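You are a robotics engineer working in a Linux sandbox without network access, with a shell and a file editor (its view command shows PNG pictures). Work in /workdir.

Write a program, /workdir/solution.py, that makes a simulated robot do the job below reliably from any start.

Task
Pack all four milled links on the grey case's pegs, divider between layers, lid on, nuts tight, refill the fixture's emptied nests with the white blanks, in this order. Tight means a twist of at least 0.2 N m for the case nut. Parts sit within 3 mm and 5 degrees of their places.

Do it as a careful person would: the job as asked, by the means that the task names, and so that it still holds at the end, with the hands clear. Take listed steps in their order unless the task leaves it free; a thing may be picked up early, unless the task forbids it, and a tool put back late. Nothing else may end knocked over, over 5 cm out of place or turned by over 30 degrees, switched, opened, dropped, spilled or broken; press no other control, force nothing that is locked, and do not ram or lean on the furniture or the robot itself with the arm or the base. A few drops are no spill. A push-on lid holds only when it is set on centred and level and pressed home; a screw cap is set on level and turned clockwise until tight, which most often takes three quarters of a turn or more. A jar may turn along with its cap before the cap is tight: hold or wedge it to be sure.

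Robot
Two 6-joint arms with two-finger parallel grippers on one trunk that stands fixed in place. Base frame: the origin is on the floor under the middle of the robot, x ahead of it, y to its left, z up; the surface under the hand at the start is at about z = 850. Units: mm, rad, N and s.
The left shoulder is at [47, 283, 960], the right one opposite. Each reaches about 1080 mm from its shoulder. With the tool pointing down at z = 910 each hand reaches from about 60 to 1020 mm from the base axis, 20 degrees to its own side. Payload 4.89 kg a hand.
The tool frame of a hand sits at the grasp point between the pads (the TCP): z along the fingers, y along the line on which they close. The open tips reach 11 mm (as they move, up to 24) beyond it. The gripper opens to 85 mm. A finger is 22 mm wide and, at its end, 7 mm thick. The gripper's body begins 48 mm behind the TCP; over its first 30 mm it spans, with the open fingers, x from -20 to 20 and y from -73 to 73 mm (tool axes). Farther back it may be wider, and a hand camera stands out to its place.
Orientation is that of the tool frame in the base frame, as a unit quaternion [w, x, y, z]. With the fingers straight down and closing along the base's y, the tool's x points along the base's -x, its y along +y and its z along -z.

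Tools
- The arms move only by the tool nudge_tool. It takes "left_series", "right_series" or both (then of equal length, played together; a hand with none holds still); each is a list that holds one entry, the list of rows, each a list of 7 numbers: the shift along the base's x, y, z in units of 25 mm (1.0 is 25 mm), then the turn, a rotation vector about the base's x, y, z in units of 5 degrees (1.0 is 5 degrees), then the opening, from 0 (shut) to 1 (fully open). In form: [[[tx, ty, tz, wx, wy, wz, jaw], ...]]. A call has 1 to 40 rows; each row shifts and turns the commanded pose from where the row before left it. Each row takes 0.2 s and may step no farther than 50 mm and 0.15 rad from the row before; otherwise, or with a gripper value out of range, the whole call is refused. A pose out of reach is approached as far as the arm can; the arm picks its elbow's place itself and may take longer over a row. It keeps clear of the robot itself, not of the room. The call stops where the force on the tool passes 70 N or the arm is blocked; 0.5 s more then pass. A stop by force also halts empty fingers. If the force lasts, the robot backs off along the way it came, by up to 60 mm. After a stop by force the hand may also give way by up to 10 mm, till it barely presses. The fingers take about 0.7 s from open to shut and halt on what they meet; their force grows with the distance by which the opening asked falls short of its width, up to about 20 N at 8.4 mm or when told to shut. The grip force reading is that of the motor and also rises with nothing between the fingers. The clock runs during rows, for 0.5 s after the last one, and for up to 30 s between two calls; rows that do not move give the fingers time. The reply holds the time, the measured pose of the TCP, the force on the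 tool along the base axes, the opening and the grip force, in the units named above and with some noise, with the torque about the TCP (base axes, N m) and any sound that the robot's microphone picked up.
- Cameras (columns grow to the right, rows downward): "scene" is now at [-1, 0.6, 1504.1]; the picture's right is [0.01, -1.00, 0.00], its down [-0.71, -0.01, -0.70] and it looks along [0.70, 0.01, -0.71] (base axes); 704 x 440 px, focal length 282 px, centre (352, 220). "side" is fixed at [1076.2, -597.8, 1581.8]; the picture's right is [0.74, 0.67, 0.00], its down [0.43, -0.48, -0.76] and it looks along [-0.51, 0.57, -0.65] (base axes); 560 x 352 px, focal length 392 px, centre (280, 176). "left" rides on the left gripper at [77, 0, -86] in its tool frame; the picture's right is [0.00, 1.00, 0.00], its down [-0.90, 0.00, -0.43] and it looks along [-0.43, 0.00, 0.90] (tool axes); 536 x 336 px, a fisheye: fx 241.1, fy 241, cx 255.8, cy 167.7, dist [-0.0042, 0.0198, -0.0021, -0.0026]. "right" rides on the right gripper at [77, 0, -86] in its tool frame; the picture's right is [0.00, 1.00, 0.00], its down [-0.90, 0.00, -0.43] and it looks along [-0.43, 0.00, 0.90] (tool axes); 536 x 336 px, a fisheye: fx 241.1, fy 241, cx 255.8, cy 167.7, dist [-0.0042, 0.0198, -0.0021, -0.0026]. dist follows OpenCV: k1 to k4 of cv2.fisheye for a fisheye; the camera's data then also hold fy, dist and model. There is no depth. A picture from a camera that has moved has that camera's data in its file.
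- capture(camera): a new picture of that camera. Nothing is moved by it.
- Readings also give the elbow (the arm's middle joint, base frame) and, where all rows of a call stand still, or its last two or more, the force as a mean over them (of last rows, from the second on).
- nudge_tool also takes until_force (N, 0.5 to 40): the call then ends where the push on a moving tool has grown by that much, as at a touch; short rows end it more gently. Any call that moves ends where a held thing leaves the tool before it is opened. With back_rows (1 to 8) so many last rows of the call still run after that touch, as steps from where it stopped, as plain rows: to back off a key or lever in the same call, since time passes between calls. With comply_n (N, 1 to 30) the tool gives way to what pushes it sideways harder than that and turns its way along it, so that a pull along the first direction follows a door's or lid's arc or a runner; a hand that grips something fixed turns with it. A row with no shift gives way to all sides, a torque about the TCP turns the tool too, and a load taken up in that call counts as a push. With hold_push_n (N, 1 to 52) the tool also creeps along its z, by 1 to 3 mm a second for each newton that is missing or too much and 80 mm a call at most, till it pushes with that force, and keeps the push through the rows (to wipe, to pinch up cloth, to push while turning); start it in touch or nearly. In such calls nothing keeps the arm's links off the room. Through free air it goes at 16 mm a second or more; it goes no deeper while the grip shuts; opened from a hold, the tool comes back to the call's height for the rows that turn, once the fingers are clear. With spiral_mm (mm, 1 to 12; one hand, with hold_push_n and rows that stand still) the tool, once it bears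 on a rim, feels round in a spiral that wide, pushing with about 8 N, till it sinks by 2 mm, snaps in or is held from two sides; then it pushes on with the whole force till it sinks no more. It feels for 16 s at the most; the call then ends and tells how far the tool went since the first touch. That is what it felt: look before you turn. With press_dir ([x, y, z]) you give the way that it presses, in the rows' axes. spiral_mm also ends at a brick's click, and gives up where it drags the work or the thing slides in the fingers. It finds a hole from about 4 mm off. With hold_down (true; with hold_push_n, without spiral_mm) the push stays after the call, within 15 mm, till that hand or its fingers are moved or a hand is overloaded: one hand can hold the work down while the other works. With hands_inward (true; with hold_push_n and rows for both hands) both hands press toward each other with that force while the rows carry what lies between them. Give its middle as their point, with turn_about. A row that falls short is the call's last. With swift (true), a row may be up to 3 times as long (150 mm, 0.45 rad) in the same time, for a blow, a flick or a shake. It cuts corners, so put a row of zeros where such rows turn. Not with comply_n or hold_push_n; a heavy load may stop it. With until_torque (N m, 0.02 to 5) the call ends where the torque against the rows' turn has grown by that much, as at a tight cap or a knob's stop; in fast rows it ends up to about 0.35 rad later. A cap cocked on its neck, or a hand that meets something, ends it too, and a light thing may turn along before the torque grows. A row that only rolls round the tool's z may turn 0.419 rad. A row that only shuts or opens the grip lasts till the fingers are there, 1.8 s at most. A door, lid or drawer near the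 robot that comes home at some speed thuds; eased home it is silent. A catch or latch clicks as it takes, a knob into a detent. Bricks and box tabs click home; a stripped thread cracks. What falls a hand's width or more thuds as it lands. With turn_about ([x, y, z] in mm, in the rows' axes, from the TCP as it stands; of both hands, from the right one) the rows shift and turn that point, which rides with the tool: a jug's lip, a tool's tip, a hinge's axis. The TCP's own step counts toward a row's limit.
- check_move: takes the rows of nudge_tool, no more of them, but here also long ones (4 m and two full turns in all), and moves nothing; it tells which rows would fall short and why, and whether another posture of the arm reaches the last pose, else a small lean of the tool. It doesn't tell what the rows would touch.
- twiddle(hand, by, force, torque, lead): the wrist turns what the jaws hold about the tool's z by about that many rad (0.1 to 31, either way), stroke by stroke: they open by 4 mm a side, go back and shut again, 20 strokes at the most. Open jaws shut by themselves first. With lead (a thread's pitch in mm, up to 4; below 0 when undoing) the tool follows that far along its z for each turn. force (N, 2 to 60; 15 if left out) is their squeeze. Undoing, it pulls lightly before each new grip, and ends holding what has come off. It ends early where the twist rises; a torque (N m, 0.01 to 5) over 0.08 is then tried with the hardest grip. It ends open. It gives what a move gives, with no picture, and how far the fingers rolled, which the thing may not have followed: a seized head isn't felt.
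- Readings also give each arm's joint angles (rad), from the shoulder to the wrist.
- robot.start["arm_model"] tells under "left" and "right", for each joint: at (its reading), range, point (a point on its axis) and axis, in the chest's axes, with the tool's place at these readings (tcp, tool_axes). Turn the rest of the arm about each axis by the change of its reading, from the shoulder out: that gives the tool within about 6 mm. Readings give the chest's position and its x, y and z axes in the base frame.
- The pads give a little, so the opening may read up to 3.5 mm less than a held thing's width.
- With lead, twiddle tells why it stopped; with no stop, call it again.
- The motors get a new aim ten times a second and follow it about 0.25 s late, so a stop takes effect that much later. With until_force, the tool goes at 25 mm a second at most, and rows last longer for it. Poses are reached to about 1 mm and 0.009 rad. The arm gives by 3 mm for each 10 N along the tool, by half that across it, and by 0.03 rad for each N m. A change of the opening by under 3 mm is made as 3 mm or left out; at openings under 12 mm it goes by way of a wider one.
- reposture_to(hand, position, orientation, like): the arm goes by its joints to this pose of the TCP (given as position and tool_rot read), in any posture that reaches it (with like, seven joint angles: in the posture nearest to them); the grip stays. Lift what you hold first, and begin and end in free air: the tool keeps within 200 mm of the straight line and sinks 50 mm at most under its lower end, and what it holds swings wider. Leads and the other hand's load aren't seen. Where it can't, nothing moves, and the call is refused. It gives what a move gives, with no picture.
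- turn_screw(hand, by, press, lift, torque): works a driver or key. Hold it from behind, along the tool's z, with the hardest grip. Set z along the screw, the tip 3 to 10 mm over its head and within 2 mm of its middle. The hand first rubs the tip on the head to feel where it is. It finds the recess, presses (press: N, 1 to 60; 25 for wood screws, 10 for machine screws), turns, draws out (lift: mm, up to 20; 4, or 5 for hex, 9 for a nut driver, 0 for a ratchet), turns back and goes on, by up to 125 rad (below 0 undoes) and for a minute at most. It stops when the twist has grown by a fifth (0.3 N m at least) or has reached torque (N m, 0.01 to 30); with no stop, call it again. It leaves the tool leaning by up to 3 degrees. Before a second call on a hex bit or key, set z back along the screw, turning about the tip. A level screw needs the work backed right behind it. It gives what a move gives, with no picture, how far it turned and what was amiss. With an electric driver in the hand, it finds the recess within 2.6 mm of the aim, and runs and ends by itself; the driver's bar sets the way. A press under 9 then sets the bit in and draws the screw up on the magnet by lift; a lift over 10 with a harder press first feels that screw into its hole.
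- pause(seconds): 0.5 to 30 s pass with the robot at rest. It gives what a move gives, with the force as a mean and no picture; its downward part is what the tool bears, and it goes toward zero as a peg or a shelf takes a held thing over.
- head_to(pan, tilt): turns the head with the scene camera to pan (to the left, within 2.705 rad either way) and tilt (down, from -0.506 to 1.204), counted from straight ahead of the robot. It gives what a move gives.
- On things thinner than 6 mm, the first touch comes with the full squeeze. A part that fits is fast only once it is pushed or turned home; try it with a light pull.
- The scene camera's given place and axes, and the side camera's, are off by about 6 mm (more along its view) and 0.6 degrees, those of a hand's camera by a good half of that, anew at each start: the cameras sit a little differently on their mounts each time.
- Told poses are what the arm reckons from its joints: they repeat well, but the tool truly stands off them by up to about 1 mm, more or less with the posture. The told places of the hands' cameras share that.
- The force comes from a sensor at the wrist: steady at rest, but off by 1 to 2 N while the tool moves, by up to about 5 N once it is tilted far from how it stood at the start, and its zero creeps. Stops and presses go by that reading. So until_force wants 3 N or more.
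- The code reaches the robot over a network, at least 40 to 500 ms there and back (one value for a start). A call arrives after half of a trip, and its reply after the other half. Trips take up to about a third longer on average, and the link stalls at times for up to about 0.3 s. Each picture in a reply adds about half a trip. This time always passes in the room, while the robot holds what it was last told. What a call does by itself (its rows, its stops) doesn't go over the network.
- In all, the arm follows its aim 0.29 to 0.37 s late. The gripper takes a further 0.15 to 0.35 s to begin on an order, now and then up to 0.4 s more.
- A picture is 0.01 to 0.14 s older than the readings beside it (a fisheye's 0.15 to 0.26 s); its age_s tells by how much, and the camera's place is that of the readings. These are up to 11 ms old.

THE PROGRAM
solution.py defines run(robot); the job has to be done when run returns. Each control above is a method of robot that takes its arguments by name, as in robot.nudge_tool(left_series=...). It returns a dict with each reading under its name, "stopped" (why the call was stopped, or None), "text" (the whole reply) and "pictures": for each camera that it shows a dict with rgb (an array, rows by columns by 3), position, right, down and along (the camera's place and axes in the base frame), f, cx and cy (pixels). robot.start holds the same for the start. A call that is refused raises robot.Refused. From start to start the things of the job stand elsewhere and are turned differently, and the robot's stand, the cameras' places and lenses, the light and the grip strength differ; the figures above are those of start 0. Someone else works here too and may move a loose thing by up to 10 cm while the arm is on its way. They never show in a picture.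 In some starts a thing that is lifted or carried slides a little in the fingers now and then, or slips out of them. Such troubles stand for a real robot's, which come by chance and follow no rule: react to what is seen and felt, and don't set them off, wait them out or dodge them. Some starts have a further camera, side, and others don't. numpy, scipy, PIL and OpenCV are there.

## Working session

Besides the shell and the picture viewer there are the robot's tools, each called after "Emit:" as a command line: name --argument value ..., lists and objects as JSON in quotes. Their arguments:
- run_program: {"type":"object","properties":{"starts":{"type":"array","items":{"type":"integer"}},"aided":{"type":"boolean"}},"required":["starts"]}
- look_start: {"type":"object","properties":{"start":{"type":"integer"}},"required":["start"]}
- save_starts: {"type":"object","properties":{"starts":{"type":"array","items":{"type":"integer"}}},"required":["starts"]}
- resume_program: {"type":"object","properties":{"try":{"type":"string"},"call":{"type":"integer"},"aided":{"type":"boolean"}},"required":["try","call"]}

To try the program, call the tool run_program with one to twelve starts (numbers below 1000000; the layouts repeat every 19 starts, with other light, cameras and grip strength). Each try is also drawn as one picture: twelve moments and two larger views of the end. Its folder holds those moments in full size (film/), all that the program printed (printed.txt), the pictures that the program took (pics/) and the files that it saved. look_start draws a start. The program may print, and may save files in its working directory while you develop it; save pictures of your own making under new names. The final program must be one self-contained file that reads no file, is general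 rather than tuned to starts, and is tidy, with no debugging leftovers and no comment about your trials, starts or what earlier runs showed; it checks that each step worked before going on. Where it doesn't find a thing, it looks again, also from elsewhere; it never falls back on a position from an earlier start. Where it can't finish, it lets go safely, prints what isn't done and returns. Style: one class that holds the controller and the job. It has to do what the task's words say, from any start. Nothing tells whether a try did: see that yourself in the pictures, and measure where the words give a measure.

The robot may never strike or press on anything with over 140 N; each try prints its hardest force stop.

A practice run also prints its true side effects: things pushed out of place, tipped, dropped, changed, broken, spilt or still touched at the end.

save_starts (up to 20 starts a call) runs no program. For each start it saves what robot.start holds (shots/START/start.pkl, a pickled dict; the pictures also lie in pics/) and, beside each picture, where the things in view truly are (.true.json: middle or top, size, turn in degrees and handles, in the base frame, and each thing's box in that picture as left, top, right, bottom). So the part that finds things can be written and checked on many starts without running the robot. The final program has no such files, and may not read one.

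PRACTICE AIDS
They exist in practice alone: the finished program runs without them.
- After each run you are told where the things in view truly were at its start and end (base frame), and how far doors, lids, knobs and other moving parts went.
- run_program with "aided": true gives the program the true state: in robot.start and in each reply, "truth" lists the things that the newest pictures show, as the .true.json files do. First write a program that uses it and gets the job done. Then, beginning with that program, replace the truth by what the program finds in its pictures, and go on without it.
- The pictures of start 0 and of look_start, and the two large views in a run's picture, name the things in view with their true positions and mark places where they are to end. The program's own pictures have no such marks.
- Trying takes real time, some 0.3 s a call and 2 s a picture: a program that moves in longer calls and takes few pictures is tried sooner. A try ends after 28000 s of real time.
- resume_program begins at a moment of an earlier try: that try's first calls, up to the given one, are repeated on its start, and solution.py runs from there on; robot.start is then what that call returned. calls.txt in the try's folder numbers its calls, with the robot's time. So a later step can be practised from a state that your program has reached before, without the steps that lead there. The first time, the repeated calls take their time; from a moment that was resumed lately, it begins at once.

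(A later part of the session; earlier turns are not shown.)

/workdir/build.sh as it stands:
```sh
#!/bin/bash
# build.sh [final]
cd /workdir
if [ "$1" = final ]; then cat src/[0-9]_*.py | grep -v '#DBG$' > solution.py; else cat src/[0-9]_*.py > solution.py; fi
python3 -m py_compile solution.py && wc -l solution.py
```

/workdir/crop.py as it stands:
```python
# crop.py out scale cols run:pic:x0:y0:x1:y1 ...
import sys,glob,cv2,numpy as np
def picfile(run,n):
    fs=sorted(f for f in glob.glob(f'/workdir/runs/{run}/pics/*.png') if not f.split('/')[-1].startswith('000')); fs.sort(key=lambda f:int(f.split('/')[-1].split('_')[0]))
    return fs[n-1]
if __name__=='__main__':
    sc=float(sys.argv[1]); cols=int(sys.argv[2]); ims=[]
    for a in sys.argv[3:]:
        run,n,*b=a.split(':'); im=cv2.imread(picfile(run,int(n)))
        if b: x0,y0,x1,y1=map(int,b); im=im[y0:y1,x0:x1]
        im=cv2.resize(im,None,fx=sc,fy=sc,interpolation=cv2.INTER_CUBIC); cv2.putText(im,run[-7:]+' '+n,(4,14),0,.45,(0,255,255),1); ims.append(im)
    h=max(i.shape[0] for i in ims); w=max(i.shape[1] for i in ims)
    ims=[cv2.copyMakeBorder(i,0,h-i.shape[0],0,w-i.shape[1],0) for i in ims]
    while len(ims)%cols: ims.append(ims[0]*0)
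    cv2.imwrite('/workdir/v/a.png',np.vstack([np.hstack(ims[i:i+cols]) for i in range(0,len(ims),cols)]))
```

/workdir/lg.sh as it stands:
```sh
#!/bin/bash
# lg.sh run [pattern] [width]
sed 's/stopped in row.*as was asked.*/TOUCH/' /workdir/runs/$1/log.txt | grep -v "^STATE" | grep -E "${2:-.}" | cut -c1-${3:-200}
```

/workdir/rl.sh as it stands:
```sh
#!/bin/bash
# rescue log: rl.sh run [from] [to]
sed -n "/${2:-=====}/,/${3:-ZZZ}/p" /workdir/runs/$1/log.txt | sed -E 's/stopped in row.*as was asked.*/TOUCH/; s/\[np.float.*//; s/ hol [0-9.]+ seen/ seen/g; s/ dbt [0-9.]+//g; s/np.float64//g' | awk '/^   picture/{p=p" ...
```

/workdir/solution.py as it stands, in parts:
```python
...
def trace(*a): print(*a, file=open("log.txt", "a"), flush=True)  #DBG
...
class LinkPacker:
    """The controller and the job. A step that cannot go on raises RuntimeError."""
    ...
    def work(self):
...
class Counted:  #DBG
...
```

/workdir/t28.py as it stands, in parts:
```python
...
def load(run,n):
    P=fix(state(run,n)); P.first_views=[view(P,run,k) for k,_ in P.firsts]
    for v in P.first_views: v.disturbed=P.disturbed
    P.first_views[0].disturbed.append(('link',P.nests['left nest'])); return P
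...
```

Emit:
run_program --starts '[100,101,102,103,104,105,106,107]'

```text
start 100: the program ran to its end; ended at 762 s after 329 calls; force stops 0; side effects: none; picture: runs/024_start100/film.png
truly, at the start (base frame, mm): milled link middle [856.0, 1.0, 935.0], turned 0.0 degrees; milled link middle [856.0, 357.0, 935.0], turned 0.0 degrees; milled link middle [688.0, -450.0, 862.0], turned -2.0 degrees; milled link middle [756.0, -450.0, 862.0], turned 3.0 degrees; case divider middle [572.0, 31.0, 860.0], turned -31.0 degrees; case lid middle [538.0, -311.0, 861.0], turned 95.0 degrees; case nut middle [523.0, -146.0, 858.0], turned 30.0 degrees; case nut middle [519.0, -86.0, 858.0], turned 6.0 degrees; white blank middle [550.0, 155.0, 858.0], turned 90.0 degrees; white blank middle [526.0, 265.0, 858.0], turned 74.0 degrees; four-nest fixture middle [866.0, 185.0, 922.0], turned 0.0 degrees; aluminium blank middle [915.0, 357.0, 935.0], turned 0.0 degrees; link case middle [705.0, -125.0, 879.0], turned 0.0 degrees; spindle guard middle [756.0, 548.0, 1343.0], turned to 0.0 degrees (shut 0.0, open 100.0)
truly, at the end (base frame, mm): milled link middle [735.0, -126.0, 881.0], turned 0.0 degrees; milled link middle [676.0, -126.0, 862.0], turned 0.0 degrees; milled link middle [735.0, -125.0, 862.0], turned 0.0 degrees; case divider middle [706.0, -126.0, 880.0], turned -180.0 degrees; case lid middle [706.0, -126.0, 904.0], turned 0.0 degrees; case nut middle [787.0, -126.0, 905.0], turned -41.0 degrees; case nut middle [623.0, -126.0, 905.0], turned 85.0 degrees; white blank middle [856.0, 357.0, 935.0], turned 0.0 degrees; white blank middle [856.0, 1.0, 935.0], turned 180.0 degrees; aluminium blank middle [688.0, -280.0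, 862.0], turned 2.0 degrees
truly, parts that move: spindle guard turns from 0 (shut) to 100 (open) degrees: 0 at the start, 0 to 0 on the way, 0 at the end; sliding jaw slides from -1 (shut) to 12 (open) mm: 0.1 at the start, 0.1 to 0.1 on the way, 0.1 at the end; near left ball plunger slides from 0 (shut) to 2 (open) mm: -0 at the start, -0 to -0 on the way, -0 at the end
The job is done.

start 101: the program ran to its end; ended at 882 s after 371 calls; force stops 0; side effects: none; picture: runs/024_start101/film.png
truly, at the start (base frame, mm): milled link middle [906.0, 151.0, 935.0], turned 0.0 degrees; milled link middle [906.0, 507.0, 935.0], turned 0.0 degrees; milled link middle [738.0, -300.0, 862.0], turned -2.0 degrees; milled link middle [806.0, -300.0, 862.0], turned 3.0 degrees; case divider middle [622.0, 182.0, 860.0], turned 90.0 degrees; case lid middle [613.0, -175.0, 861.0], turned 91.0 degrees; case nut middle [586.0, -34.0, 858.0], turned -4.0 degrees; case nut middle [608.0, 27.0, 858.0], turned -46.0 degrees; white blank middle [606.0, 302.0, 858.0], turned 106.0 degrees; white blank middle [598.0, 378.0, 858.0], turned 92.0 degrees; aluminium blank middle [738.0, -130.0, 862.0], turned 2.0 degrees; link case middle [755.0, 25.0, 879.0], turned 0.0 degrees
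truly, at the end (base frame, mm): milled link middle [786.0, 25.0, 881.0], turned -1.0 degrees; milled link middle [729.0, 25.0, 881.0], turned 179.0 degrees; milled link middle [786.0, 25.0, 862.0], turned -1.0 degrees; milled link middle [728.0, 26.0, 862.0], turned -1.0 degrees; case divider middle [757.0, 25.0, 880.0], turned -1.0 degrees; case lid middle [758.0, 25.0, 904.0], turned -1.0 degrees; case nut middle [839.0, 25.0, 905.0], turned 74.0 degrees; case nut middle [675.0, 26.0, 905.0], turned 33.0 degrees; white blank middle [907.0, 151.0, 935.0], turned 180.0 degrees; white blank middle [906.0, 507.0, 935.0], turned 0.0 degrees
truly, parts that move: vise screw turns from 0 (shut) to 1080 (open) degrees: 0 at the start, 0 to 0 on the way, 0 at the end; sliding jaw slides from -1 (shut) to 12 (open) mm: 0.1 at the start, 0.1 to 0.1 on the way, 0.1 at the end; spindle guard turns from 0 (shut) to 100 (open) degrees: 0 at the start, 0 to 0 on the way, 0 at the end; near left ball plunger slides from 0 (shut) to 2 (open) mm: -0 at the start, -0 to 0.3 on the way, 0.2 at the end; far left ball plunger slides from 0 (shut) to 2 (open) mm: -0 at the start, -0 to -0 on the way, -0 at the end
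Setback: the divider slipped out of the fingers.
The job is done.

start 102: the program ran to its end; ended at 832 s after 372 calls; force stops 0; side effects: none; picture: runs/024_start102/film.png
truly, at the start (base frame, mm): milled link middle [806.0, 1.0, 935.0], turned 0.0 degrees; milled link middle [806.0, 357.0, 935.0], turned 0.0 degrees; milled link middle [638.0, -450.0, 862.0], turned -2.0 degrees; milled link middle [706.0, -450.0, 862.0], turned 3.0 degrees; case divider middle [512.0, 28.0, 860.0], turned 96.0 degrees; case lid middle [412.0, -255.0, 861.0], turned 97.0 degrees; case nut middle [415.0, -85.0, 858.0], turned 4.0 degrees; case nut middle [462.0, -114.0, 858.0], turned 22.0 degrees; white blank middle [469.0, 153.0, 858.0], turned 107.0 degrees; white blank middle [512.0, 255.0, 858.0], turned 116.0 degrees; aluminium blank middle [638.0, -280.0, 862.0], turned 2.0 degrees; link case middle [655.0, -125.0, 879.0], turned 0.0 degrees; aluminium blank middle [706.0, -277.0, 862.0], turned -3.0 degrees; spindle guard middle [706.0, 548.0, 1343.0], turned to 0.0 degrees (shut 0.0, open 100.0); tray for blanks middle [745.0, -280.0, 861.0], turned 0.0 degrees; four-nest fixture middle [816.0, 185.0, 922.0], turned 0.0 degrees
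truly, at the end (base frame, mm): milled link middle [686.0, -124.0, 881.0], turned 0.0 degrees; milled link middle [628.0, -125.0, 881.0], turned -180.0 degrees; milled link middle [628.0, -125.0, 862.0], turned 0.0 degrees; milled link middle [686.0, -125.0, 862.0], turned 0.0 degrees; case divider middle [657.0, -125.0, 880.0], turned 0.0 degrees; case lid middle [658.0, -126.0, 904.0], turned -180.0 degrees; case nut middle [739.0, -125.0, 905.0], turned -88.0 degrees; case nut middle [575.0, -125.0, 905.0], turned 99.0 degrees; white blank middle [806.0, 1.0, 935.0], turned 180.0 degrees; white blank middle [806.0, 357.0, 935.0], turned 0.0 degrees; aluminium blank middle [638.0, -280.0, 862.0], turned 2.0 degrees
truly, parts that move: spindle guard turns from 0 (shut) to 100 (open) degrees: 0 at the start, 0 to 0 on the way, 0 at the end; sliding jaw slides from -1 (shut) to 12 (open) mm: 0.1 at the start, 0.1 to 0.1 on the way, 0.1 at the end; vise screw turns from 0 (shut) to 1080 (open) degrees: 0 at the start, 0 to 0 on the way, 0 at the end; near left ball plunger slides from 0 (shut) to 2 (open) mm: -0 at the start, -0 to -0 on the way, -0 at the end
Setback: the lid slipped out of the fingers.
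The job is done.

start 103: the program ran to its end; ended at 692 s after 347 calls; force stops 0; side effects: none; picture: runs/024_start103/film.png
truly, at the start (base frame, mm): milled link middle [856.0, 1.0, 935.0], turned 0.0 degrees; milled link middle [856.0, 357.0, 935.0], turned 0.0 degrees; milled link middle [688.0, -450.0, 862.0], turned -2.0 degrees; milled link middle [756.0, -450.0, 862.0], turned 3.0 degrees; case divider middle [532.0, 20.0, 860.0], turned 93.0 degrees; case lid middle [534.0, -307.0, 861.0], turned 88.0 degrees; case nut middle [493.0, -145.0, 858.0], turned 17.0 degrees; case nut middle [574.0, -95.0, 858.0], turned -7.0 degrees; white blank middle [573.0, 138.0, 858.0], turned 81.0 degrees; white blank middle [510.0, 217.0, 858.0], turned 65.0 degrees; aluminium blank middle [688.0, -280.0, 862.0], turned 2.0 degrees; link case middle [705.0, -125.0, 879.0], turned 0.0 degrees; aluminium blank middle [756.0, -277.0, 862.0], turned -3.0 degrees; spindle guard middle [756.0, 548.0, 1343.0], turned to 0.0 degrees (shut 0.0, open 100.0); tray for blanks middle [795.0, -280.0, 861.0], turned 0.0 degrees; four-nest fixture middle [866.0, 185.0, 922.0], turned 0.0 degrees
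truly, at the end (base frame, mm): milled link middle [736.0, -126.0, 881.0], turned 0.0 degrees; milled link middle [678.0, -126.0, 881.0], turned 180.0 degrees; milled link middle [736.0, -126.0, 862.0], turned -1.0 degrees; milled link middle [678.0, -126.0, 862.0], turned -1.0 degrees; case divider middle [706.0, -126.0, 880.0], turned 0.0 degrees; case lid middle [707.0, -127.0, 904.0], turned 0.0 degrees; case nut middle [789.0, -126.0, 905.0], turned -85.0 degrees; case nut middle [625.0, -126.0, 905.0], turned 71.0 degrees; white blank middle [856.0, 1.0, 935.0], turned 180.0 degrees; white blank middle [855.0, 357.0, 935.0], turned 0.0 degrees; aluminium blank middle [688.0, -280.0, 862.0], turned 2.0 degrees
truly, parts that move: spindle guard turns from 0 (shut) to 100 (open) degrees: 0 at the start, 0 to 0 on the way, 0 at the end; vise screw turns from 0 (shut) to 1080 (open) degrees: 0 at the start, 0 to 0 on the way, 0 at the end; sliding jaw slides from -1 (shut) to 12 (open) mm: 0.1 at the start, 0.1 to 0.1 on the way, 0.1 at the end; near left ball plunger slides from 0 (shut) to 2 (open) mm: -0 at the start, -0 to -0 on the way, -0 at the end
The job is done.

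start 104: the program ran to its end; ended at 812 s after 345 calls; force stops 0; side effects: none; picture: runs/024_start104/film.png
truly, at the start (base frame, mm): milled link middle [856.0, 51.0, 935.0], turned 0.0 degrees; milled link middle [856.0, 407.0, 935.0], turned 0.0 degrees; milled link middle [688.0, -400.0, 862.0], turned -2.0 degrees; milled link middle [756.0, -400.0, 862.0], turned 3.0 degrees; case divider middle [543.0, 70.0, 860.0], turned 84.0 degrees; case lid middle [497.0, -237.0, 861.0], turned 68.0 degrees; case nut middle [477.0, -46.0, 858.0], turned -17.0 degrees; case nut middle [530.0, -94.0, 858.0], turned 17.0 degrees; white blank middle [557.0, 202.0, 858.0], turned 93.0 degrees; white blank middle [520.0, 282.0, 858.0], turned 54.0 degrees; aluminium blank middle [688.0, -230.0, 862.0], turned 2.0 degrees; link case middle [705.0, -75.0, 879.0], turned 0.0 degrees; aluminium blank middle [756.0, -227.0, 862.0], turned -3.0 degrees; tray for blanks middle [795.0, -230.0, 861.0], turned 0.0 degrees; aluminium blank middle [824.0, -230.0, 862.0], turned 1.0 degrees; four-nest fixture middle [866.0, 235.0, 922.0], turned 0.0 degrees
truly, at the end (base frame, mm): milled link middle [737.0, -76.0, 881.0], turned -1.0 degrees; milled link middle [679.0, -75.0, 881.0], turned 179.0 degrees; milled link middle [736.0, -76.0, 862.0], turned -1.0 degrees; milled link middle [679.0, -75.0, 862.0], turned -1.0 degrees; case divider middle [708.0, -76.0, 880.0], turned -1.0 degrees; case lid middle [708.0, -76.0, 904.0], turned -1.0 degrees; case nut middle [789.0, -77.0, 905.0], turned -119.0 degrees; case nut middle [625.0, -74.0, 905.0], turned 94.0 degrees; white blank middle [855.0, 407.0, 935.0], turned 0.0 degrees; white blank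 middle [856.0, 51.0, 935.0], turned 180.0 degrees
truly, parts that move: vise screw turns from 0 (shut) to 1080 (open) degrees: 0 at the start, 0 to 0 on the way, 0 at the end; sliding jaw slides from -1 (shut) to 12 (open) mm: 0.1 at the start, 0.1 to 0.1 on the way, 0.1 at the end; spindle guard turns from 0 (shut) to 100 (open) degrees: 0 at the start, 0 to 0 on the way, 0 at the end; near left ball plunger slides from 0 (shut) to 2 (open) mm: -0 at the start, -0 to -0 on the way, -0 at the end
The job is done.

start 105: the program ran to its end; ended at 769 s after 335 calls; force stops 0; side effects: none; picture: runs/024_start105/film.png
truly, at the start (base frame, mm): milled link middle [806.0, 101.0, 935.0], turned 0.0 degrees; milled link middle [806.0, 457.0, 935.0], turned 0.0 degrees; milled link middle [638.0, -350.0, 862.0], turned -2.0 degrees; milled link middle [706.0, -350.0, 862.0], turned 3.0 degrees; case divider middle [516.0, 125.0, 860.0], turned 100.0 degrees; case lid middle [478.0, -215.0, 861.0], turned 89.0 degrees; case nut middle [477.0, -56.0, 858.0], turned -28.0 degrees; case nut middle [472.0, 11.0, 858.0], turned 105.0 degrees; white blank middle [500.0, 272.0, 858.0], turned 90.0 degrees; white blank middle [509.0, 361.0, 858.0], turned 71.0 degrees; aluminium blank middle [638.0, -180.0, 862.0], turned 2.0 degrees; spindle guard middle [706.0, 648.0, 1343.0], turned to 0.0 degrees (shut 0.0, open 100.0); aluminium blank middle [706.0, -177.0, 862.0], turned -3.0 degrees; link case middle [655.0, -25.0, 879.0], turned 0.0 degrees; tray for blanks middle [745.0, -180.0, 861.0], turned 0.0 degrees; aluminium blank middle [774.0, -180.0, 862.0], turned 1.0 degrees
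truly, at the end (base frame, mm): milled link middle [684.0, -26.0, 881.0], turned -1.0 degrees; milled link middle [626.0, -26.0, 881.0], turned 180.0 degrees; milled link middle [627.0, -26.0, 862.0], turned 0.0 degrees; milled link middle [684.0, -26.0, 862.0], turned 0.0 degrees; case divider middle [655.0, -26.0, 880.0], turned 180.0 degrees; case lid middle [656.0, -27.0, 904.0], turned 0.0 degrees; case nut middle [737.0, -27.0, 905.0], turned -130.0 degrees; case nut middle [573.0, -26.0, 905.0], turned -178.0 degrees; white blank middle [806.0, 457.0, 935.0], turned 0.0 degrees; white blank middle [806.0, 101.0, 935.0], turned 180.0 degrees
truly, parts that move: spindle guard turns from 0 (shut) to 100 (open) degrees: 0 at the start, 0 to 0 on the way, 0 at the end; vise screw turns from 0 (shut) to 1080 (open) degrees: 0 at the start, 0 to 0 on the way, 0 at the end; sliding jaw slides from -1 (shut) to 12 (open) mm: 0.1 at the start, 0.1 to 0.1 on the way, 0.1 at the end; near left ball plunger slides from 0 (shut) to 2 (open) mm: -0 at the start, -0 to -0 on the way, -0 at the end
The job is done.

start 106: the program ran to its end; ended at 767 s after 327 calls; force stops 0; side effects: none; picture: runs/024_start106/film.png
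truly, at the start (base frame, mm): milled link middle [806.0, 101.0, 935.0], turned 0.0 degrees; milled link middle [806.0, 457.0, 935.0], turned 0.0 degrees; milled link middle [638.0, -350.0, 862.0], turned -2.0 degrees; milled link middle [706.0, -350.0, 862.0], turned 3.0 degrees; case divider middle [521.0, 119.0, 860.0], turned 94.0 degrees; case lid middle [495.0, -225.0, 861.0], turned 91.0 degrees; case nut middle [478.0, -48.0, 858.0], turned -30.0 degrees; case nut middle [457.0, 20.0, 858.0], turned -3.0 degrees; white blank middle [487.0, 249.0, 858.0], turned 85.0 degrees; white blank middle [465.0, 360.0, 858.0], turned -55.0 degrees; spindle guard middle [706.0, 648.0, 1343.0], turned to 0.0 degrees (shut 0.0, open 100.0); link case middle [655.0, -25.0, 879.0], turned 0.0 degrees; aluminium blank middle [638.0, -180.0, 862.0], turned 2.0 degrees; aluminium blank middle [706.0, -177.0, 862.0], turned -3.0 degrees; tray for blanks middle [745.0, -180.0, 861.0], turned 0.0 degrees; four-nest fixture middle [816.0, 285.0, 922.0], turned 0.0 degrees
truly, at the end (base frame, mm): milled link middle [686.0, -26.0, 881.0], turned -1.0 degrees; milled link middle [628.0, -25.0, 881.0], turned 179.0 degrees; milled link middle [627.0, -25.0, 862.0], turned -1.0 degrees; milled link middle [686.0, -25.0, 862.0], turned -1.0 degrees; case divider middle [657.0, -26.0, 880.0], turned 179.0 degrees; case lid middle [657.0, -25.0, 904.0], turned -1.0 degrees; case nut middle [738.0, -27.0, 905.0], turned -132.0 degrees; case nut middle [574.0, -24.0, 905.0], turned 74.0 degrees; white blank middle [806.0, 457.0, 935.0], turned 0.0 degrees; white blank middle [806.0, 101.0, 935.0], turned 0.0 degrees
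truly, parts that move: spindle guard turns from 0 (shut) to 100 (open) degrees: 0 at the start, 0 to 0 on the way, 0 at the end; vise screw turns from 0 (shut) to 1080 (open) degrees: 0 at the start, 0 to 0 on the way, 0 at the end; sliding jaw slides from -1 (shut) to 12 (open) mm: 0.1 at the start, 0.1 to 0.1 on the way, 0.1 at the end; near left ball plunger slides from 0 (shut) to 2 (open) mm: -0 at the start, -0 to -0 on the way, -0 at the end
The job is done.

start 107: the program ran to its end; ended at 829 s after 364 calls; force stops 0; side effects: none; picture: runs/024_start107/film.png
truly, at the start (base frame, mm): milled link middle [856.0, 51.0, 935.0], turned 0.0 degrees; milled link middle [856.0, 407.0, 935.0], turned 0.0 degrees; milled link middle [688.0, -400.0, 862.0], turned -2.0 degrees; milled link middle [756.0, -400.0, 862.0], turned 3.0 degrees; case divider middle [562.0, 87.0, 860.0], turned 88.0 degrees; case lid middle [554.0, -288.0, 861.0], turned 79.0 degrees; case nut middle [534.0, -128.0, 858.0], turned 91.0 degrees; case nut middle [524.0, -68.0, 858.0], turned 29.0 degrees; white blank middle [557.0, 204.0, 858.0], turned -106.0 degrees; white blank middle [575.0, 293.0, 858.0], turned 76.0 degrees; aluminium blank middle [688.0, -230.0, 862.0], turned 2.0 degrees; aluminium blank middle [756.0, -227.0, 862.0], turned -3.0 degrees; link case middle [705.0, -75.0, 879.0], turned 0.0 degrees; tray for blanks middle [795.0, -230.0, 861.0], turned 0.0 degrees; spindle guard middle [756.0, 598.0, 1343.0], turned to 0.0 degrees (shut 0.0, open 100.0)
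truly, at the end (base frame, mm): milled link middle [737.0, -76.0, 881.0], turned 0.0 degrees; milled link middle [679.0, -75.0, 881.0], turned 180.0 degrees; milled link middle [736.0, -75.0, 862.0], turned -1.0 degrees; milled link middle [678.0, -74.0, 862.0], turned -1.0 degrees; case divider middle [708.0, -75.0, 880.0], turned 180.0 degrees; case lid middle [708.0, -75.0, 904.0], turned -1.0 degrees; case nut middle [626.0, -74.0, 905.0], turned 167.0 degrees; case nut middle [790.0, -75.0, 905.0], turned -42.0 degrees; white blank middle [856.0, 51.0, 935.0], turned 0.0 degrees; white blank middle [856.0, 407.0, 935.0], turned 0.0 degrees
truly, parts that move: spindle guard turns from 0 (shut) to 100 (open) degrees: 0 at the start, 0 to 0 on the way, 0 at the end; vise screw turns from 0 (shut) to 1080 (open) degrees: 0 at the start, 0 to 0 on the way, 0 at the end; sliding jaw slides from -1 (shut) to 12 (open) mm: 0.1 at the start, 0.1 to 0.1 on the way, 0.1 at the end; near left ball plunger slides from 0 (shut) to 2 (open) mm: -0 at the start, -0 to -0 on the way, -0 at the end
Setback: the link slipped out of the fingers.
The job is done.
```

```bash
cd /workdir && for r in 104 107; do echo "### $r"; ./lg.sh 024_start$r "=====|near <c|holding|probe|try torque|SETBACK|SOUND" 150 | sed -E 's/ sup .*//' ; done | head -150
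```

```text
### 104
  near <case (704.5 -75.6 849.8 y-0.03 t0.02)
===== link None 131.1 call 56
  near <case (704.5 -75.4 849.4 y0.01 t0.01)
  probe 0 0 short -0.12 off [-0.15  0.2 ] [-1.2, 1.0, 0.3] [-0.21, -0.12, -0.04]
  near <case (704.7 -75.4 849.7 y-0.03 t0.06)
===== link None 176.0 call 76
  near <case (704.4 -75.3 849.6 y0.04 t0.04)
  probe 0 0 short -0.56 off [ 0.24 -0.14] [-1.5, 1.0, 0.2] [-0.14, -0.19, -0.06]
  near <case (704.5 -75.4 850.0 y-0.03 t0.03)
===== divider None 221.2 call 98
  near <case (704.5 -75.4 849.2 y-0.02 t0.01)
  probe 0 0 short 0.15 off [0.22 0.36] [-1.5, 1.3, 0.0] [-0.11, -0.21, -0.05]
  near <case (704.4 -75.2 849.6 y-0.06 t0.00)
===== link right nest 262.1 call 117
  near <case (705.3 -74.8 850.0 y0.22 t0.06)
  probe 0 0 short 0.15 off [0.01 0.1 ] [1.5, 0.1, -0.1] [-0.03, 0.18, -0.07]
  near <case (705.3 -74.7 850.1 y0.28 t0.05)
===== link left nest 300.2 call 135
  near <case (705.5 -74.5 850.4 y0.27 t0.04)
  probe 0 0 short 6.35 off [ 0.14 -0.34] [0.7, 0.2, -1.3] [0.02, 0.22, -0.07]
  probe 0 0 short 6.65 off [-0.06  0.26] [0.7, 0.0, -1.2] [0.03, 0.15, -0.07]
  probe 1 0 short 7.95 off [ 1.14 -0.24] [1.0, -0.2, -1.3] [0.07, 0.16, -0.08]
  probe -1 0 short -0.55 off [-0.76 -0.44] [1.2, 0.4, 0.7] [-0.02, 0.17, -0.05]
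  near <case (705.5 -74.4 850.4 y0.16 t0.06)
===== lid None 356.6 call 164
  near <case (704.8 -75.3 849.5 y0.05 t0.02)
  probe 0 0 short 1.08 off [ 0.63 -0.15] [-1.5, 1.4, -1.3] [-0.14, -0.21, -0.07]
  near <closed case (705.7 -75.5 849.5 y-0.42 t0.06)
===== nut None 405.1 call 188
  near <closed case (705.2 -75.5 849.6 y-0.27 t0.04)
  probe 0 0 short 0.13 off [0.   0.14] [-0.8, 0.2, 0.2] [-0.03, -0.1, 0.03]
  near <closed case (706.1 -75.8 849.6 y-0.29 t0.07)
  holding (648.3 -24.9 922.5 y90.00 t42.00) (647.1 -24.5 922.1 y89.97 t42.53) [0.1, 0.8, 12.8]
  try torque 0.34
  near <closed case (706.5 -76.5 849.9 y-0.77 t0.01)
===== nut None 553.0 call 242
  near <closed case (707.5 -74.8 851.0 y-0.56 t0.20)
  probe 0 0 short 4.24 off [-0.73  0.14] [-2.0, 0.0, -0.4] [-0.05, -0.01, -0.03]
  near <closed case (707.9 -74.9 851.4 y-0.56 t0.12)
  holding (765.4 -126.0 924.5 y-90.00 t42.00) (765.9 -126.3 921.8 y-89.92 t42.36) [-5.3, 2.1, 11.8]
  try torque 0.34
  near <closed case (709.1 -75.0 851.7 y-0.88 t0.07)
===== blank None 712.3 call 299
  probe 0 0 short -0.11 off [-0.11 -0.55] [1.1, -0.8, 1.4] [0.04, 0.14, -0.08]
===== blank None 755.6 call 319
  probe 0 0 short -0.19 off [-0.34 -0.77] [-1.0, -0.6, 0.2] [0.06, -0.15, 0.0]
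### 107
  near <case (705.3 -75.1 849.8 y-0.08 t0.03)
===== link None 124.6 call 55
  near <case (705.3 -74.9 849.4 y-0.04 t0.03)
  probe 0 0 short -0.36 off [-0.29  0.16] [2.2, -0.3, 0.6] [-0.06, 0.31, 0.09]
  near <case (705.4 -75.1 849.3 y-0.15 t0.01)
===== link None 167.5 call 75
!!!!! SETBACK the link slipped out of the fingers call 86 (727.7 -292.2 896.0 y-88.09 t0.24)
  near <case (705.4 -75.4 849.4 y-0.08 t0.02)
  probe 0 0 short -0.32 off [-0.02  0.26] [1.9, 0.7, 0.9] [-0.13, 0.27, 0.09]
  near <case (705.2 -75.2 849.8 y-0.10 t0.03)
===== divider None 274.7 call 123
  near <case (705.2 -75.3 850.3 y-0.11 t0.00)
  probe 0 0 short -0.29 off [ 0.23 -0.48] [0.1, -1.1, 1.5] [0.2, -0.04, 0.02]
  near <case (705.1 -75.2 850.5 y-0.08 t0.02)
===== link right nest 317.8 call 143
  near <case (705.0 -75.0 850.3 y-0.11 t0.06)
  probe 0 0 short 0.01 off [0.22 0.06] [0.6, -0.9, 1.3] [0.23, 0.07, 0.02]
  near <case (704.9 -74.7 850.4 y-0.09 t0.06)
===== link left nest 350.7 call 162
  near <case (705.2 -75.2 850.7 y-0.12 t0.04)
  probe 0 0 short 7.3 off [ 0.25 -0.18] [0.4, -1.2, -0.3] [0.26, 0.06, -0.01]
  probe 0 0 short 0.5 off [-0.15 -0.38] [-0.1, -1.4, 1.8] [0.32, 0.01, 0.04]
  near <case (705.1 -74.9 850.3 y-0.10 t0.07)
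===== lid None 394.5 call 184
  near <case (705.2 -75.1 849.4 y-0.04 t0.00)
  probe 0 0 short -0.19 off [ 0.68 -0.08] [2.0, 0.3, 0.1] [-0.1, 0.23, 0.12]
  near <closed case (706.2 -75.1 849.3 y-0.20 t0.02)
===== nut None 440.1 call 207
  near <closed case (706.1 -75.0 849.2 y-0.17 t0.05)
  probe 0 0 short 5.13 off [-0.01 -0.02] [-0.7, 0.1, -0.5] [0.0, -0.09, -0.02]
  probe 0 0 short 0.83 off [-0.51 -0.12] [0.2, 0.6, 1.3] [-0.06, 0.08, -0.03]
  near <closed case (706.3 -75.3 849.2 y-0.32 t0.07)
  holding (648.6 -24.5 922.2 y90.00 t42.00) (648.5 -25.2 922.0 y90.29 t42.28) [0.4, -0.8, 12.1]
  try torque 0.34
  near <closed case (706.9 -75.4 849.2 y-0.32 t0.05)
===== nut None 592.6 call 264
  near <closed case (706.8 -75.1 850.1 y-0.34 t0.11)
  probe 0 0 short 4.93 off [-0.13 -0.18] [-0.3, 0.3, -0.9] [-0.03, -0.05, -0.01]
  probe 0 0 short 0.43 off [ 0.27 -0.28] [-0.2, -0.4, 0.1] [0.06, -0.08, 0.0]
  near <closed case (707.5 -75.1 850.5 y-0.50 t0.01)
  holding (765.2 -126.2 923.4 y-90.00 t42.00) (766.1 -125.0 921.5 y-90.15 t42.10) [1.9, 0.6, 11.4]
  try torque 0.34
  near <closed case (708.6 -74.6 850.1 y-0.87 t0.04)
===== blank None 742.6 call 321
  probe 0 0 short 0.11 off [-0.08  0.19] [0.9, -0.9, 1.9] [0.17, 0.11, -0.06]
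===== blank None 782.7 call 341
  probe 0 0 short -0.53 off [0.08 0.12] [-0.2, 0.5, 0.0] [0.04, -0.03, 0.0]
```

```bash
cd /workdir && for r in 101 102 107; do echo "### $r"; ./rl.sh 024_start$r | grep -B2 -A9 SETBACK; done
```

```text
### 101
    pics 29
  grip left divider (594.2 181.8 882.8 y-0.06 t25.37) short 0.8 width 14.1 21.8 [-0.3, -1.1, -1.3]
!!!!! SETBACK the divider slipped out of the fingers call 109 (621.1 181.7 877.7 y-90.17 t0.14)
    pics 30 31
  inspect [621. 182.] <divider (613.4 182.1 850.1 y-90.20 t0.50) sup 0.99 seen 0.97>0.99RNL
  seize <divider (613.4 182.1 850.1 y-90.20 t0.50) sup 0.99 seen 0.97> ('left', 30.0, ('(578.7 182.4 879.9 y-0.20 t0.50)', 10, 0.0))
  grip left divider (578.7 182.4 879.9 y-0.20 t0.50) short 1.0 width 14.1 21.7 [0.5, 0.1, 0.4]
  laid divider 415.5929600572007 0 -0.7
    pics 32
    pics 33
  grip left divider (415.3 27.6 882.9 y-89.96 t25.49) short 0.5 width 14.1 21.6 [-0.9, -1.2, 1.0]
    pics 34
### 102
    pics 39
  grip right lid (415.5 -254.4 877.8 y6.69 t25.38) short 0.6 width 60.1 35.6 [0.2, -0.7, 0.5]
!!!!! SETBACK the lid slipped out of the fingers call 162 (415.0 -253.8 885.8 y-84.84 t0.04)
    pics 40 41
  inspect [ 415. -254.] <lid (410.5 -255.8 849.5 y-83.32 t0.36) sup 1.00 seen 0.98>1.00RNL
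  seize <lid (410.5 -255.8 849.5 y-83.32 t0.36) sup 1.00 seen 0.98> ('right', 29.9, ('(410.3 -255.8 874.9 y6.68 t0.36)', 10, 0.0))
  grip right lid (410.3 -255.8 874.9 y6.68 t0.36) short 0.4 width 60.1 35.2 [-0.2, 0.0, -0.4]
  laid lid 316.2152477073133 0 -0.1
    pics 42
    pics 43
  grip right lid (315.6 4.4 877.8 y89.89 t25.37) short 0.8 width 60.1 35.4 [-0.7, -1.2, 1.3]
    pics 44
### 107
    pics 25
  grip right link (756.6 -407.0 881.4 y-87.03 t25.45) short 0.6 width 31.6 37.8 [2.1, -0.2, 0.7]
!!!!! SETBACK the link slipped out of the fingers call 86 (727.7 -292.2 896.0 y-88.09 t0.24)
    pics 26 27
  inspect [ 728. -292.] <link (745.1 -354.9 865.4 y-79.53 t13.54) sup 1.00 seen 0.99>1.00RNL
  seize <link (745.1 -354.9 865.4 y-79.53 t13.54) sup 1.00 seen 0.99> ('right', 28.9, ('(745.6 -360.9 890.7 y-79.53 t13.54)', 10, 0.0))
  grip right link (745.6 -360.9 890.7 y-79.53 t13.54) short 0.7 width 31.6 37.6 [1.0, 0.0, 0.3]
  laid link 366.12023486915757 0 -0.4
    pics 28
  pocket <link (367.4 0.0 849.6 y-90.09 t0.01) sup 1.00 seen 1.00> 0.038
    pics 29
    pics 30
```

```bash
cd /workdir && sed -n '/===== nut None 553/,/===== blank/p' runs/024_start104/log.txt | sed 's/stopped in row.*as was asked.*/TOUCH/' | grep -v STATE | cut -c1-190 | head -70; sed -n '255,300p' runs/024_start104/calls.txt | cut -c1-200 | head -50
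```

```text
===== nut None 553.0 call 242
  sightings <nut (531.5 -95.0 848.1 y0.00 t0.00) sup 0.94 hol 1.00 seen 0.60 dbt 1.77> <nut (931.4 357.0 849.4 y0.00 t0.00) sup 0.58 hol 0.94 seen 0.61 dbt 2.42>
   picture 47 left (531.1 -95.1 946.7 y-0.23 t0.26) 84.8 t 564.9
  pick look left False <nut (530.8 -94.3 849.9 y0.00 t0.00) sup 0.98 hol 1.00 seen 0.62 dbt 0.12>
   picture 48 left (530.4 -94.2 906.6 y-0.23 t0.26) 84.8 t 568.5
  pick look left True <nut (530.6 -94.1 849.9 y-0.00 t0.00) sup 1.00 hol 1.00 seen 0.62 dbt 0.12>
  grip left nut (530.6 -94.1 877.4 y-0.00 t0.00) short 0.3 width 25.3 30.9 [-0.2, -0.3, 0.3]
   picture 49 left (624.8 -40.2 953.1 y90.16 t0.26) 25.3 t 583.0
  held <nut (624.7 -40.3 922.2 y90.28 t0.61) sup 0.89 hol 0.81 seen 0.45 dbt 0.26> change [-0.19  0.06 -3.28 -0.1  -0.72 -0.  ] [np.float64(0.89), np.float64(0.92), np.float64(0.92), np.floa
  near <closed case (707.5 -74.8 851.0 y-0.56 t0.20) sup 0.84 hol 0.00 seen 0.95 dbt 0.10>
  seat (625.4 -74.1 903.2 y-0.56 t0.20)
   settle 2 0.37
   move left (625.4 -73.6 929.2 y90.00 t0.86) -> (624.6 -73.5 938.3 y90.16 t0.87) [-2.0, 0.0, -0.4] 25.3 TOUCH
  probe 0 0 short 4.24 off [-0.73  0.14] [-2.0, 0.0, -0.4] [-0.05, -0.01, -0.03]
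   move left (624.6 -73.5 929.1 y90.16 t0.87) -> (624.6 -73.3 933.9 y90.16 t0.83) [-0.2, -0.6, 0.9] 25.3 TOUCH
  pushed -0.16
   picture 50 left (625.6 -73.4 957.0 y90.16 t0.83) 85.1 t 600.2
  near <closed case (707.9 -74.9 851.4 y-0.56 t0.12) sup 0.78 hol 0.00 seen 0.92 dbt 0.13>
  placed <nut (624.9 -74.4 903.5 y-0.56 t0.13) sup 0.92 hol 0.94 seen 0.61 dbt 0.19> [-0.94 -0.31 -0.22 -0.01 -0.01  0.  ]
   move right (765.5 -126.1 918.6 y-89.96 t41.98) -> (766.0 -126.2 922.0 y-89.94 t42.02) [-2.9, 1.2, 0.0] 0.0 TOUCH
  holding (765.4 -126.0 924.5 y-90.00 t42.00) (765.9 -126.3 921.8 y-89.92 t42.36) [-5.3, 2.1, 11.8]
   roll -35 125.1 36.8 0.1 0.0  []
   roll 250 -125.1 25.3 30.7 0.03  []
   roll -250 124.8 37.1 0.1 -0.02  []
   roll 250 -125.2 25.6 30.6 0.0  []
   roll -250 125.0 36.5 0.0 -0.02  []
   roll 250 -125.4 25.6 30.8 0.0  []
   roll -250 124.8 37.6 0.2 0.01  []
   roll 250 -125.4 25.3 31.3 0.02  []
   roll -250 124.8 37.1 0.1 -0.02  []
   roll 250 -125.3 25.9 30.9 0.0  []
   roll -250 125.0 36.8 0.1 -0.01  []
   roll 250 -125.1 25.6 30.7 0.02  []
   roll -250 125.0 37.1 0.1 -0.01  []
   roll 250 -125.4 25.3 30.2 0.04  []
   roll -250 124.7 37.1 0.0 -0.01  []
   roll 250 -125.2 25.9 31.3 0.02  []
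   roll -250 124.8 36.8 0.1 -0.02  []
   roll 250 -45.5 25.3 30.4 0.05 stopped in row 11  []
   roll -86 43.7 37.1 0.0 -0.02  []
   move left (626.1 -73.9 924.6 y40.50 t0.11) -> (625.6 -73.6 925.8 y43.69 t0.26) [-0.5, 0.7, 0.1] 25.6 
  try torque 0.34
   roll 48 15.6 25.3 31.1 -0.1 stopped in row 25  []
   move right (766.8 -196.7 1001.6 y-89.95 t42.28) -> (766.7 -196.8 995.6 y-90.01 t41.99) [-3.0, 1.4, -1.6] 0.0 
   picture 51 left (626.0 -73.8 955.1 y90.16 t0.00) 85.1 t 712.3
  near <closed case (709.1 -75.0 851.7 y-0.88 t0.07) sup 0.81 hol 0.00 seen 0.91 dbt 0.12>
  tight nut <nut (626.5 -73.8 897.5 y-0.87 t1.43) sup 0.88 hol 0.88 seen 0.61 dbt 0.25> [-0.5  -0.15 -1.19  0.7  -1.2  -0.  ]
===== blank None 712.3 call 299
255 583.4 s capture
256 585.2 s nudge_tool
257 586.6 s nudge_tool
258 588.1 s nudge_tool
259 589.5 s nudge_tool
260 591.0 s nudge_tool
261 592.5 s nudge_tool
262 594.4 s nudge_tool
263 596.2 s nudge_tool
264 597.7 s nudge_tool
265 600.2 s nudge_tool
266 600.6 s capture
267 603.4 s nudge_tool
268 605.9 s nudge_tool
269 610.1 s nudge_tool
270 612.0 s nudge_tool
271 614.2 s nudge_tool
272 616.3 s nudge_tool
273 618.0 s nudge_tool
274 622.2 s nudge_tool
275 626.1 s nudge_tool
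276 630.4 s nudge_tool
277 634.2 s nudge_tool
278 638.0 s nudge_tool
279 641.9 s nudge_tool
280 646.0 s nudge_tool
281 650.3 s nudge_tool
282 654.5 s nudge_tool
283 658.4 s nudge_tool
284 662.5 s nudge_tool
285 666.3 s nudge_tool
286 670.2 s nudge_tool
287 675.0 s nudge_tool
288 678.9 s nudge_tool
289 682.8 s nudge_tool
290 686.1 s nudge_tool
291 689.4 s nudge_tool
292 691.1 s nudge_tool
293 699.0 s nudge_tool
294 700.7 s nudge_tool
295 702.3 s nudge_tool
296 704.3 s nudge_tool
297 708.6 s nudge_tool
298 712.3 s nudge_tool
299 712.7 s capture
300 719.5 s nudge_tool
```

```bash
cd /workdir && cat res.py; cat rv.py | head -40; python3 - <<'E'
import json,glob
f=glob.glob('shots/0/pics/*scene.true.json')[0]
d=json.load(open(f))
for t in (d if isinstance(d,list) else d.get('things',d)):
    if 'case' in str(t.get('name','')) or 'link' in t.get('name',''): print(t)
E
```

```text
# res.py RUN_DIR stateN [extra.py]: builds a solution.py that goes on from that state
import sys,pickle,base64,subprocess
subprocess.run('/workdir/build.sh')
raw=open(f'/workdir/runs/{sys.argv[1]}/state{sys.argv[2]}.pkl','rb').read(); st=pickle.loads(raw)
extra=open(sys.argv[3]).read() if len(sys.argv)>3 else 'def go(P): P.work()\n'
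open('/workdir/solution.py','a').write(f'''
{extra}
def run(robot):
    import pickle,base64
    robot=Counted(robot); P=LinkPacker(robot); st=pickle.loads(base64.b64decode({base64.b64encode(raw)!r}))
    robot.n=st.pop("call"); vars(P).update(st); P.skip={sys.argv[2]}; go(P)
''')
print('call',st['call'])
# views of a run as the program saw them
from dev import *
import crop,re
def logged(run):
    return {int(m[1]):(m[2],[float(m[i]) for i in range(3,8)],float(m[8])) for m in re.finditer(r'picture (\d+) (\w+) \((\S+) (\S+) (\S+) y(\S+) t(\S+)\) (\S+)',open(f'/workdir/runs/{run}/log.txt').read())}
def state(run,n=None):
    fs=sorted(glob.glob(f'/workdir/runs/{run}/state*.pkl'),key=lambda f:int(re.findall(r'state(\d+)',f)[0]))
    P=packer(); st=pickle.load(open(fs[-1] if n is None else f'/workdir/runs/{run}/state{n}.pkl','rb')); st.pop('call'); vars(P).update(st); return P
def view(P,run,n):
    hand,p,w=logged(run)[n]; f=crop.picfile(run,n)
    pic=json.load(open(f[:-4]+'.json')); pic['rgb']=cv2.imread(f)[:,:,::-1].copy(); pic['dist']=np.array(pic['dist'])
    told=np.eye(4); told[:3,:3]=np.array([pic['right'],pic['down'],pic['along']]).T; told[:3,3]=pic['position']
    tool=told@np.linalg.inv(S.CAMERA_MOUNT)
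    up=tool[:3,:3]@[1,0,0]; lean=np.degrees(np.arcsin(up[2]))
    tool=S.tool_pose(*p[:3],p[3],np.sign(lean)*p[4] if p[4]>1 else 0) if abs(abs(lean)-p[4])<2 else S.shifted(tool,*(np.array(p[:3])-tool[:3,3]))
    return P.view_of(hand,pic,tool,w)
from types import SimpleNamespace as NS
def fix(P):
    P.placed=[NS(kind=k,seat=(lambda s=s:s)) for k,s in P.placed]; return P
def firsts(P,run):
    txt=open(f'/workdir/runs/{run}/log.txt').read().split('STATE')[0].splitlines(); ns=[1,2]; last=None; cal=0; after=[]
    for l in txt:
        m=re.match(r'\s+picture (\d+)',l)
        if l.startswith('calibrate'): after=[]
        if m: last=int(m[1]); after.append(last)
    ns+=after[:2]+[last]
    P.first_views=[view(P,run,n) for n in ns]
    for v in P.first_views: v.disturbed=[]
    return ns
{'name': 'milled link', 'centre': [806.0, 101.0, 935.0], 'size': [32.0, 100.0, 16.0], 'yaw': 0.0, 'tilt': 0, 'foot_top_z': [927.0, 943.0], 'box': [311, 161, 341, 170]}
{'name': 'milled link', 'centre': [806.0, 457.0, 935.0], 'size': [32.0, 100.0, 16.0], 'yaw': 0.0, 'tilt': 0, 'foot_top_z': [927.0, 943.0], 'box': [205, 161, 238, 170]}
{'name': 'milled link', 'centre': [638.0, -350.0, 862.0], 'size': [32.0, 100.0, 16.0], 'yaw': -2.0, 'tilt': 0, 'foot_top_z': [854.0, 870.0], 'box': [450, 210, 485, 221]}
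{'name': 'milled link', 'centre': [706.0, -350.0, 862.0], 'size': [32.0, 100.0, 16.0], 'yaw': 3.0, 'tilt': 0, 'foot_top_z': [854.0, 870.0], 'box': [445, 196, 479, 207]}
{'name': 'case divider', 'centre': [504.0, 128.0, 860.0], 'size': [134.0, 104.0, 20.0], 'yaw': 97.0, 'tilt': 0, 'foot_top_z': [850.0, 870.0], 'box': [286, 236, 335, 269]}
{'name': 'case lid', 'centre': [446.0, -186.0, 861.0], 'size': [188.0, 112.0, 22.0], 'yaw': -90.0, 'tilt': 0, 'foot_top_z': [850.0, 872.0], 'box': [389, 252, 460, 287]}
{'name': 'case nut', 'centre': [454.0, -60.0, 858.0], 'size': [26.0, 26.0, 16.0], 'yaw': -12.0, 'tilt': 0, 'foot_top_z': [850.0, 866.0], 'box': [373, 259, 383, 269]}
{'name': 'case nut', 'centre': [521.0, 12.0, 858.0], 'size': [26.0, 26.0, 16.0], 'yaw': -14.0, 'tilt': 0, 'foot_top_z': [850.0, 866.0], 'box': [347, 240, 356, 249]}
{'name': 'link case', 'centre': [655.0, -25.0, 879.0], 'size': [186.0, 112.0, 59.0], 'yaw': 0.0, 'tilt': 0, 'foot_top_z': [850.0, 909.0], 'box': [345, 184, 383, 236]}
```

```bash
cd /workdir && cat > exp6.py <<'E'

class Watcher(Counted):
    last = None
    def __getattr__(s, k):
        real = Counted.__getattr__(s, k)
        def call(**a):
            r = real(**a)
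            now = [(t["name"][-4:], t["centre"][:2], t["yaw"]) for t in r.get("truth", []) if t["name"] in ("link case", "case lid") and t["centre"][2] < 906 and t["centre"][2] > 870]
            if now and now != s.last: trace("   TRUE call", s.n, now); s.last = now
            return r
        return call
def run(robot):
    LinkPacker(Watcher(robot)).work()
E
./build.sh; cat exp6.py >> solution.py; python3 -m py_compile solution.py
```

```text
1476 solution.py
```

Emit:
run_program --starts '[104,107]' --aided true

```text
start 104: the program ran to its end; ended at 795 s after 336 calls; force stops 0; side effects: none; picture: runs/025_start104/film.png
truly, at the start (base frame, mm): milled link middle [856.0, 51.0, 935.0], turned 0.0 degrees; milled link middle [856.0, 407.0, 935.0], turned 0.0 degrees; milled link middle [688.0, -400.0, 862.0], turned -2.0 degrees; milled link middle [756.0, -400.0, 862.0], turned 3.0 degrees; case divider middle [543.0, 70.0, 860.0], turned 84.0 degrees; case lid middle [497.0, -237.0, 861.0], turned 68.0 degrees; case nut middle [477.0, -46.0, 858.0], turned -17.0 degrees; case nut middle [530.0, -94.0, 858.0], turned 17.0 degrees; white blank middle [557.0, 202.0, 858.0], turned 93.0 degrees; white blank middle [520.0, 282.0, 858.0], turned 54.0 degrees; aluminium blank middle [688.0, -230.0, 862.0], turned 2.0 degrees; link case middle [705.0, -75.0, 879.0], turned 0.0 degrees; aluminium blank middle [756.0, -227.0, 862.0], turned -3.0 degrees; tray for blanks middle [795.0, -230.0, 861.0], turned 0.0 degrees; aluminium blank middle [824.0, -230.0, 862.0], turned 1.0 degrees; four-nest fixture middle [866.0, 235.0, 922.0], turned 0.0 degrees
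truly, at the end (base frame, mm): milled link middle [736.0, -77.0, 881.0], turned 0.0 degrees; milled link middle [678.0, -77.0, 881.0], turned 180.0 degrees; milled link middle [735.0, -77.0, 862.0], turned -1.0 degrees; milled link middle [677.0, -76.0, 862.0], turned 0.0 degrees; case divider middle [707.0, -77.0, 880.0], turned 0.0 degrees; case lid middle [706.0, -77.0, 904.0], turned 0.0 degrees; case nut middle [788.0, -77.0, 905.0], turned -118.0 degrees; case nut middle [624.0, -76.0, 905.0], turned 95.0 degrees; white blank middle [856.0, 407.0, 935.0], turned 0.0 degrees; white blank middle [856.0, 51.0, 935.0], turned 180.0 degrees
truly, parts that move: vise screw turns from 0 (shut) to 1080 (open) degrees: 0 at the start, 0 to 0 on the way, 0 at the end; sliding jaw slides from -1 (shut) to 12 (open) mm: 0.1 at the start, 0.1 to 0.1 on the way, 0.1 at the end; spindle guard turns from 0 (shut) to 100 (open) degrees: 0 at the start, 0 to 0 on the way, 0 at the end; near left ball plunger slides from 0 (shut) to 2 (open) mm: -0 at the start, -0 to -0 on the way, -0 at the end
The job is done.

start 107: the program ran to its end; ended at 759 s after 334 calls; force stops 0; side effects: none; picture: runs/025_start107/film.png
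truly, at the start (base frame, mm): milled link middle [856.0, 51.0, 935.0], turned 0.0 degrees; milled link middle [856.0, 407.0, 935.0], turned 0.0 degrees; milled link middle [688.0, -400.0, 862.0], turned -2.0 degrees; milled link middle [756.0, -400.0, 862.0], turned 3.0 degrees; case divider middle [562.0, 87.0, 860.0], turned 88.0 degrees; case lid middle [554.0, -288.0, 861.0], turned 79.0 degrees; case nut middle [534.0, -128.0, 858.0], turned 91.0 degrees; case nut middle [524.0, -68.0, 858.0], turned 29.0 degrees; white blank middle [557.0, 204.0, 858.0], turned -106.0 degrees; white blank middle [575.0, 293.0, 858.0], turned 76.0 degrees; aluminium blank middle [688.0, -230.0, 862.0], turned 2.0 degrees; aluminium blank middle [756.0, -227.0, 862.0], turned -3.0 degrees; link case middle [705.0, -75.0, 879.0], turned 0.0 degrees; tray for blanks middle [795.0, -230.0, 861.0], turned 0.0 degrees; spindle guard middle [756.0, 598.0, 1343.0], turned to 0.0 degrees (shut 0.0, open 100.0)
truly, at the end (base frame, mm): milled link middle [735.0, -76.0, 881.0], turned -1.0 degrees; milled link middle [677.0, -75.0, 881.0], turned 179.0 degrees; milled link middle [735.0, -75.0, 862.0], turned -1.0 degrees; milled link middle [677.0, -75.0, 862.0], turned -1.0 degrees; case divider middle [707.0, -76.0, 880.0], turned 179.0 degrees; case lid middle [706.0, -76.0, 904.0], turned -1.0 degrees; case nut middle [788.0, -76.0, 905.0], turned 19.0 degrees; case nut middle [624.0, -75.0, 905.0], turned 106.0 degrees; white blank middle [856.0, 407.0, 935.0], turned 180.0 degrees; white blank middle [857.0, 51.0, 935.0], turned -180.0 degrees
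truly, parts that move: spindle guard turns from 0 (shut) to 100 (open) degrees: 0 at the start, 0 to 0 on the way, 0 at the end; vise screw turns from 0 (shut) to 1080 (open) degrees: 0 at the start, 0 to 0 on the way, 0 at the end; sliding jaw slides from -1 (shut) to 12 (open) mm: 0.1 at the start, 0.1 to 0.1 on the way, 0.1 at the end; near left ball plunger slides from 0 (shut) to 2 (open) mm: -0 at the start, -0 to -0 on the way, -0 at the end
The job is done.
```

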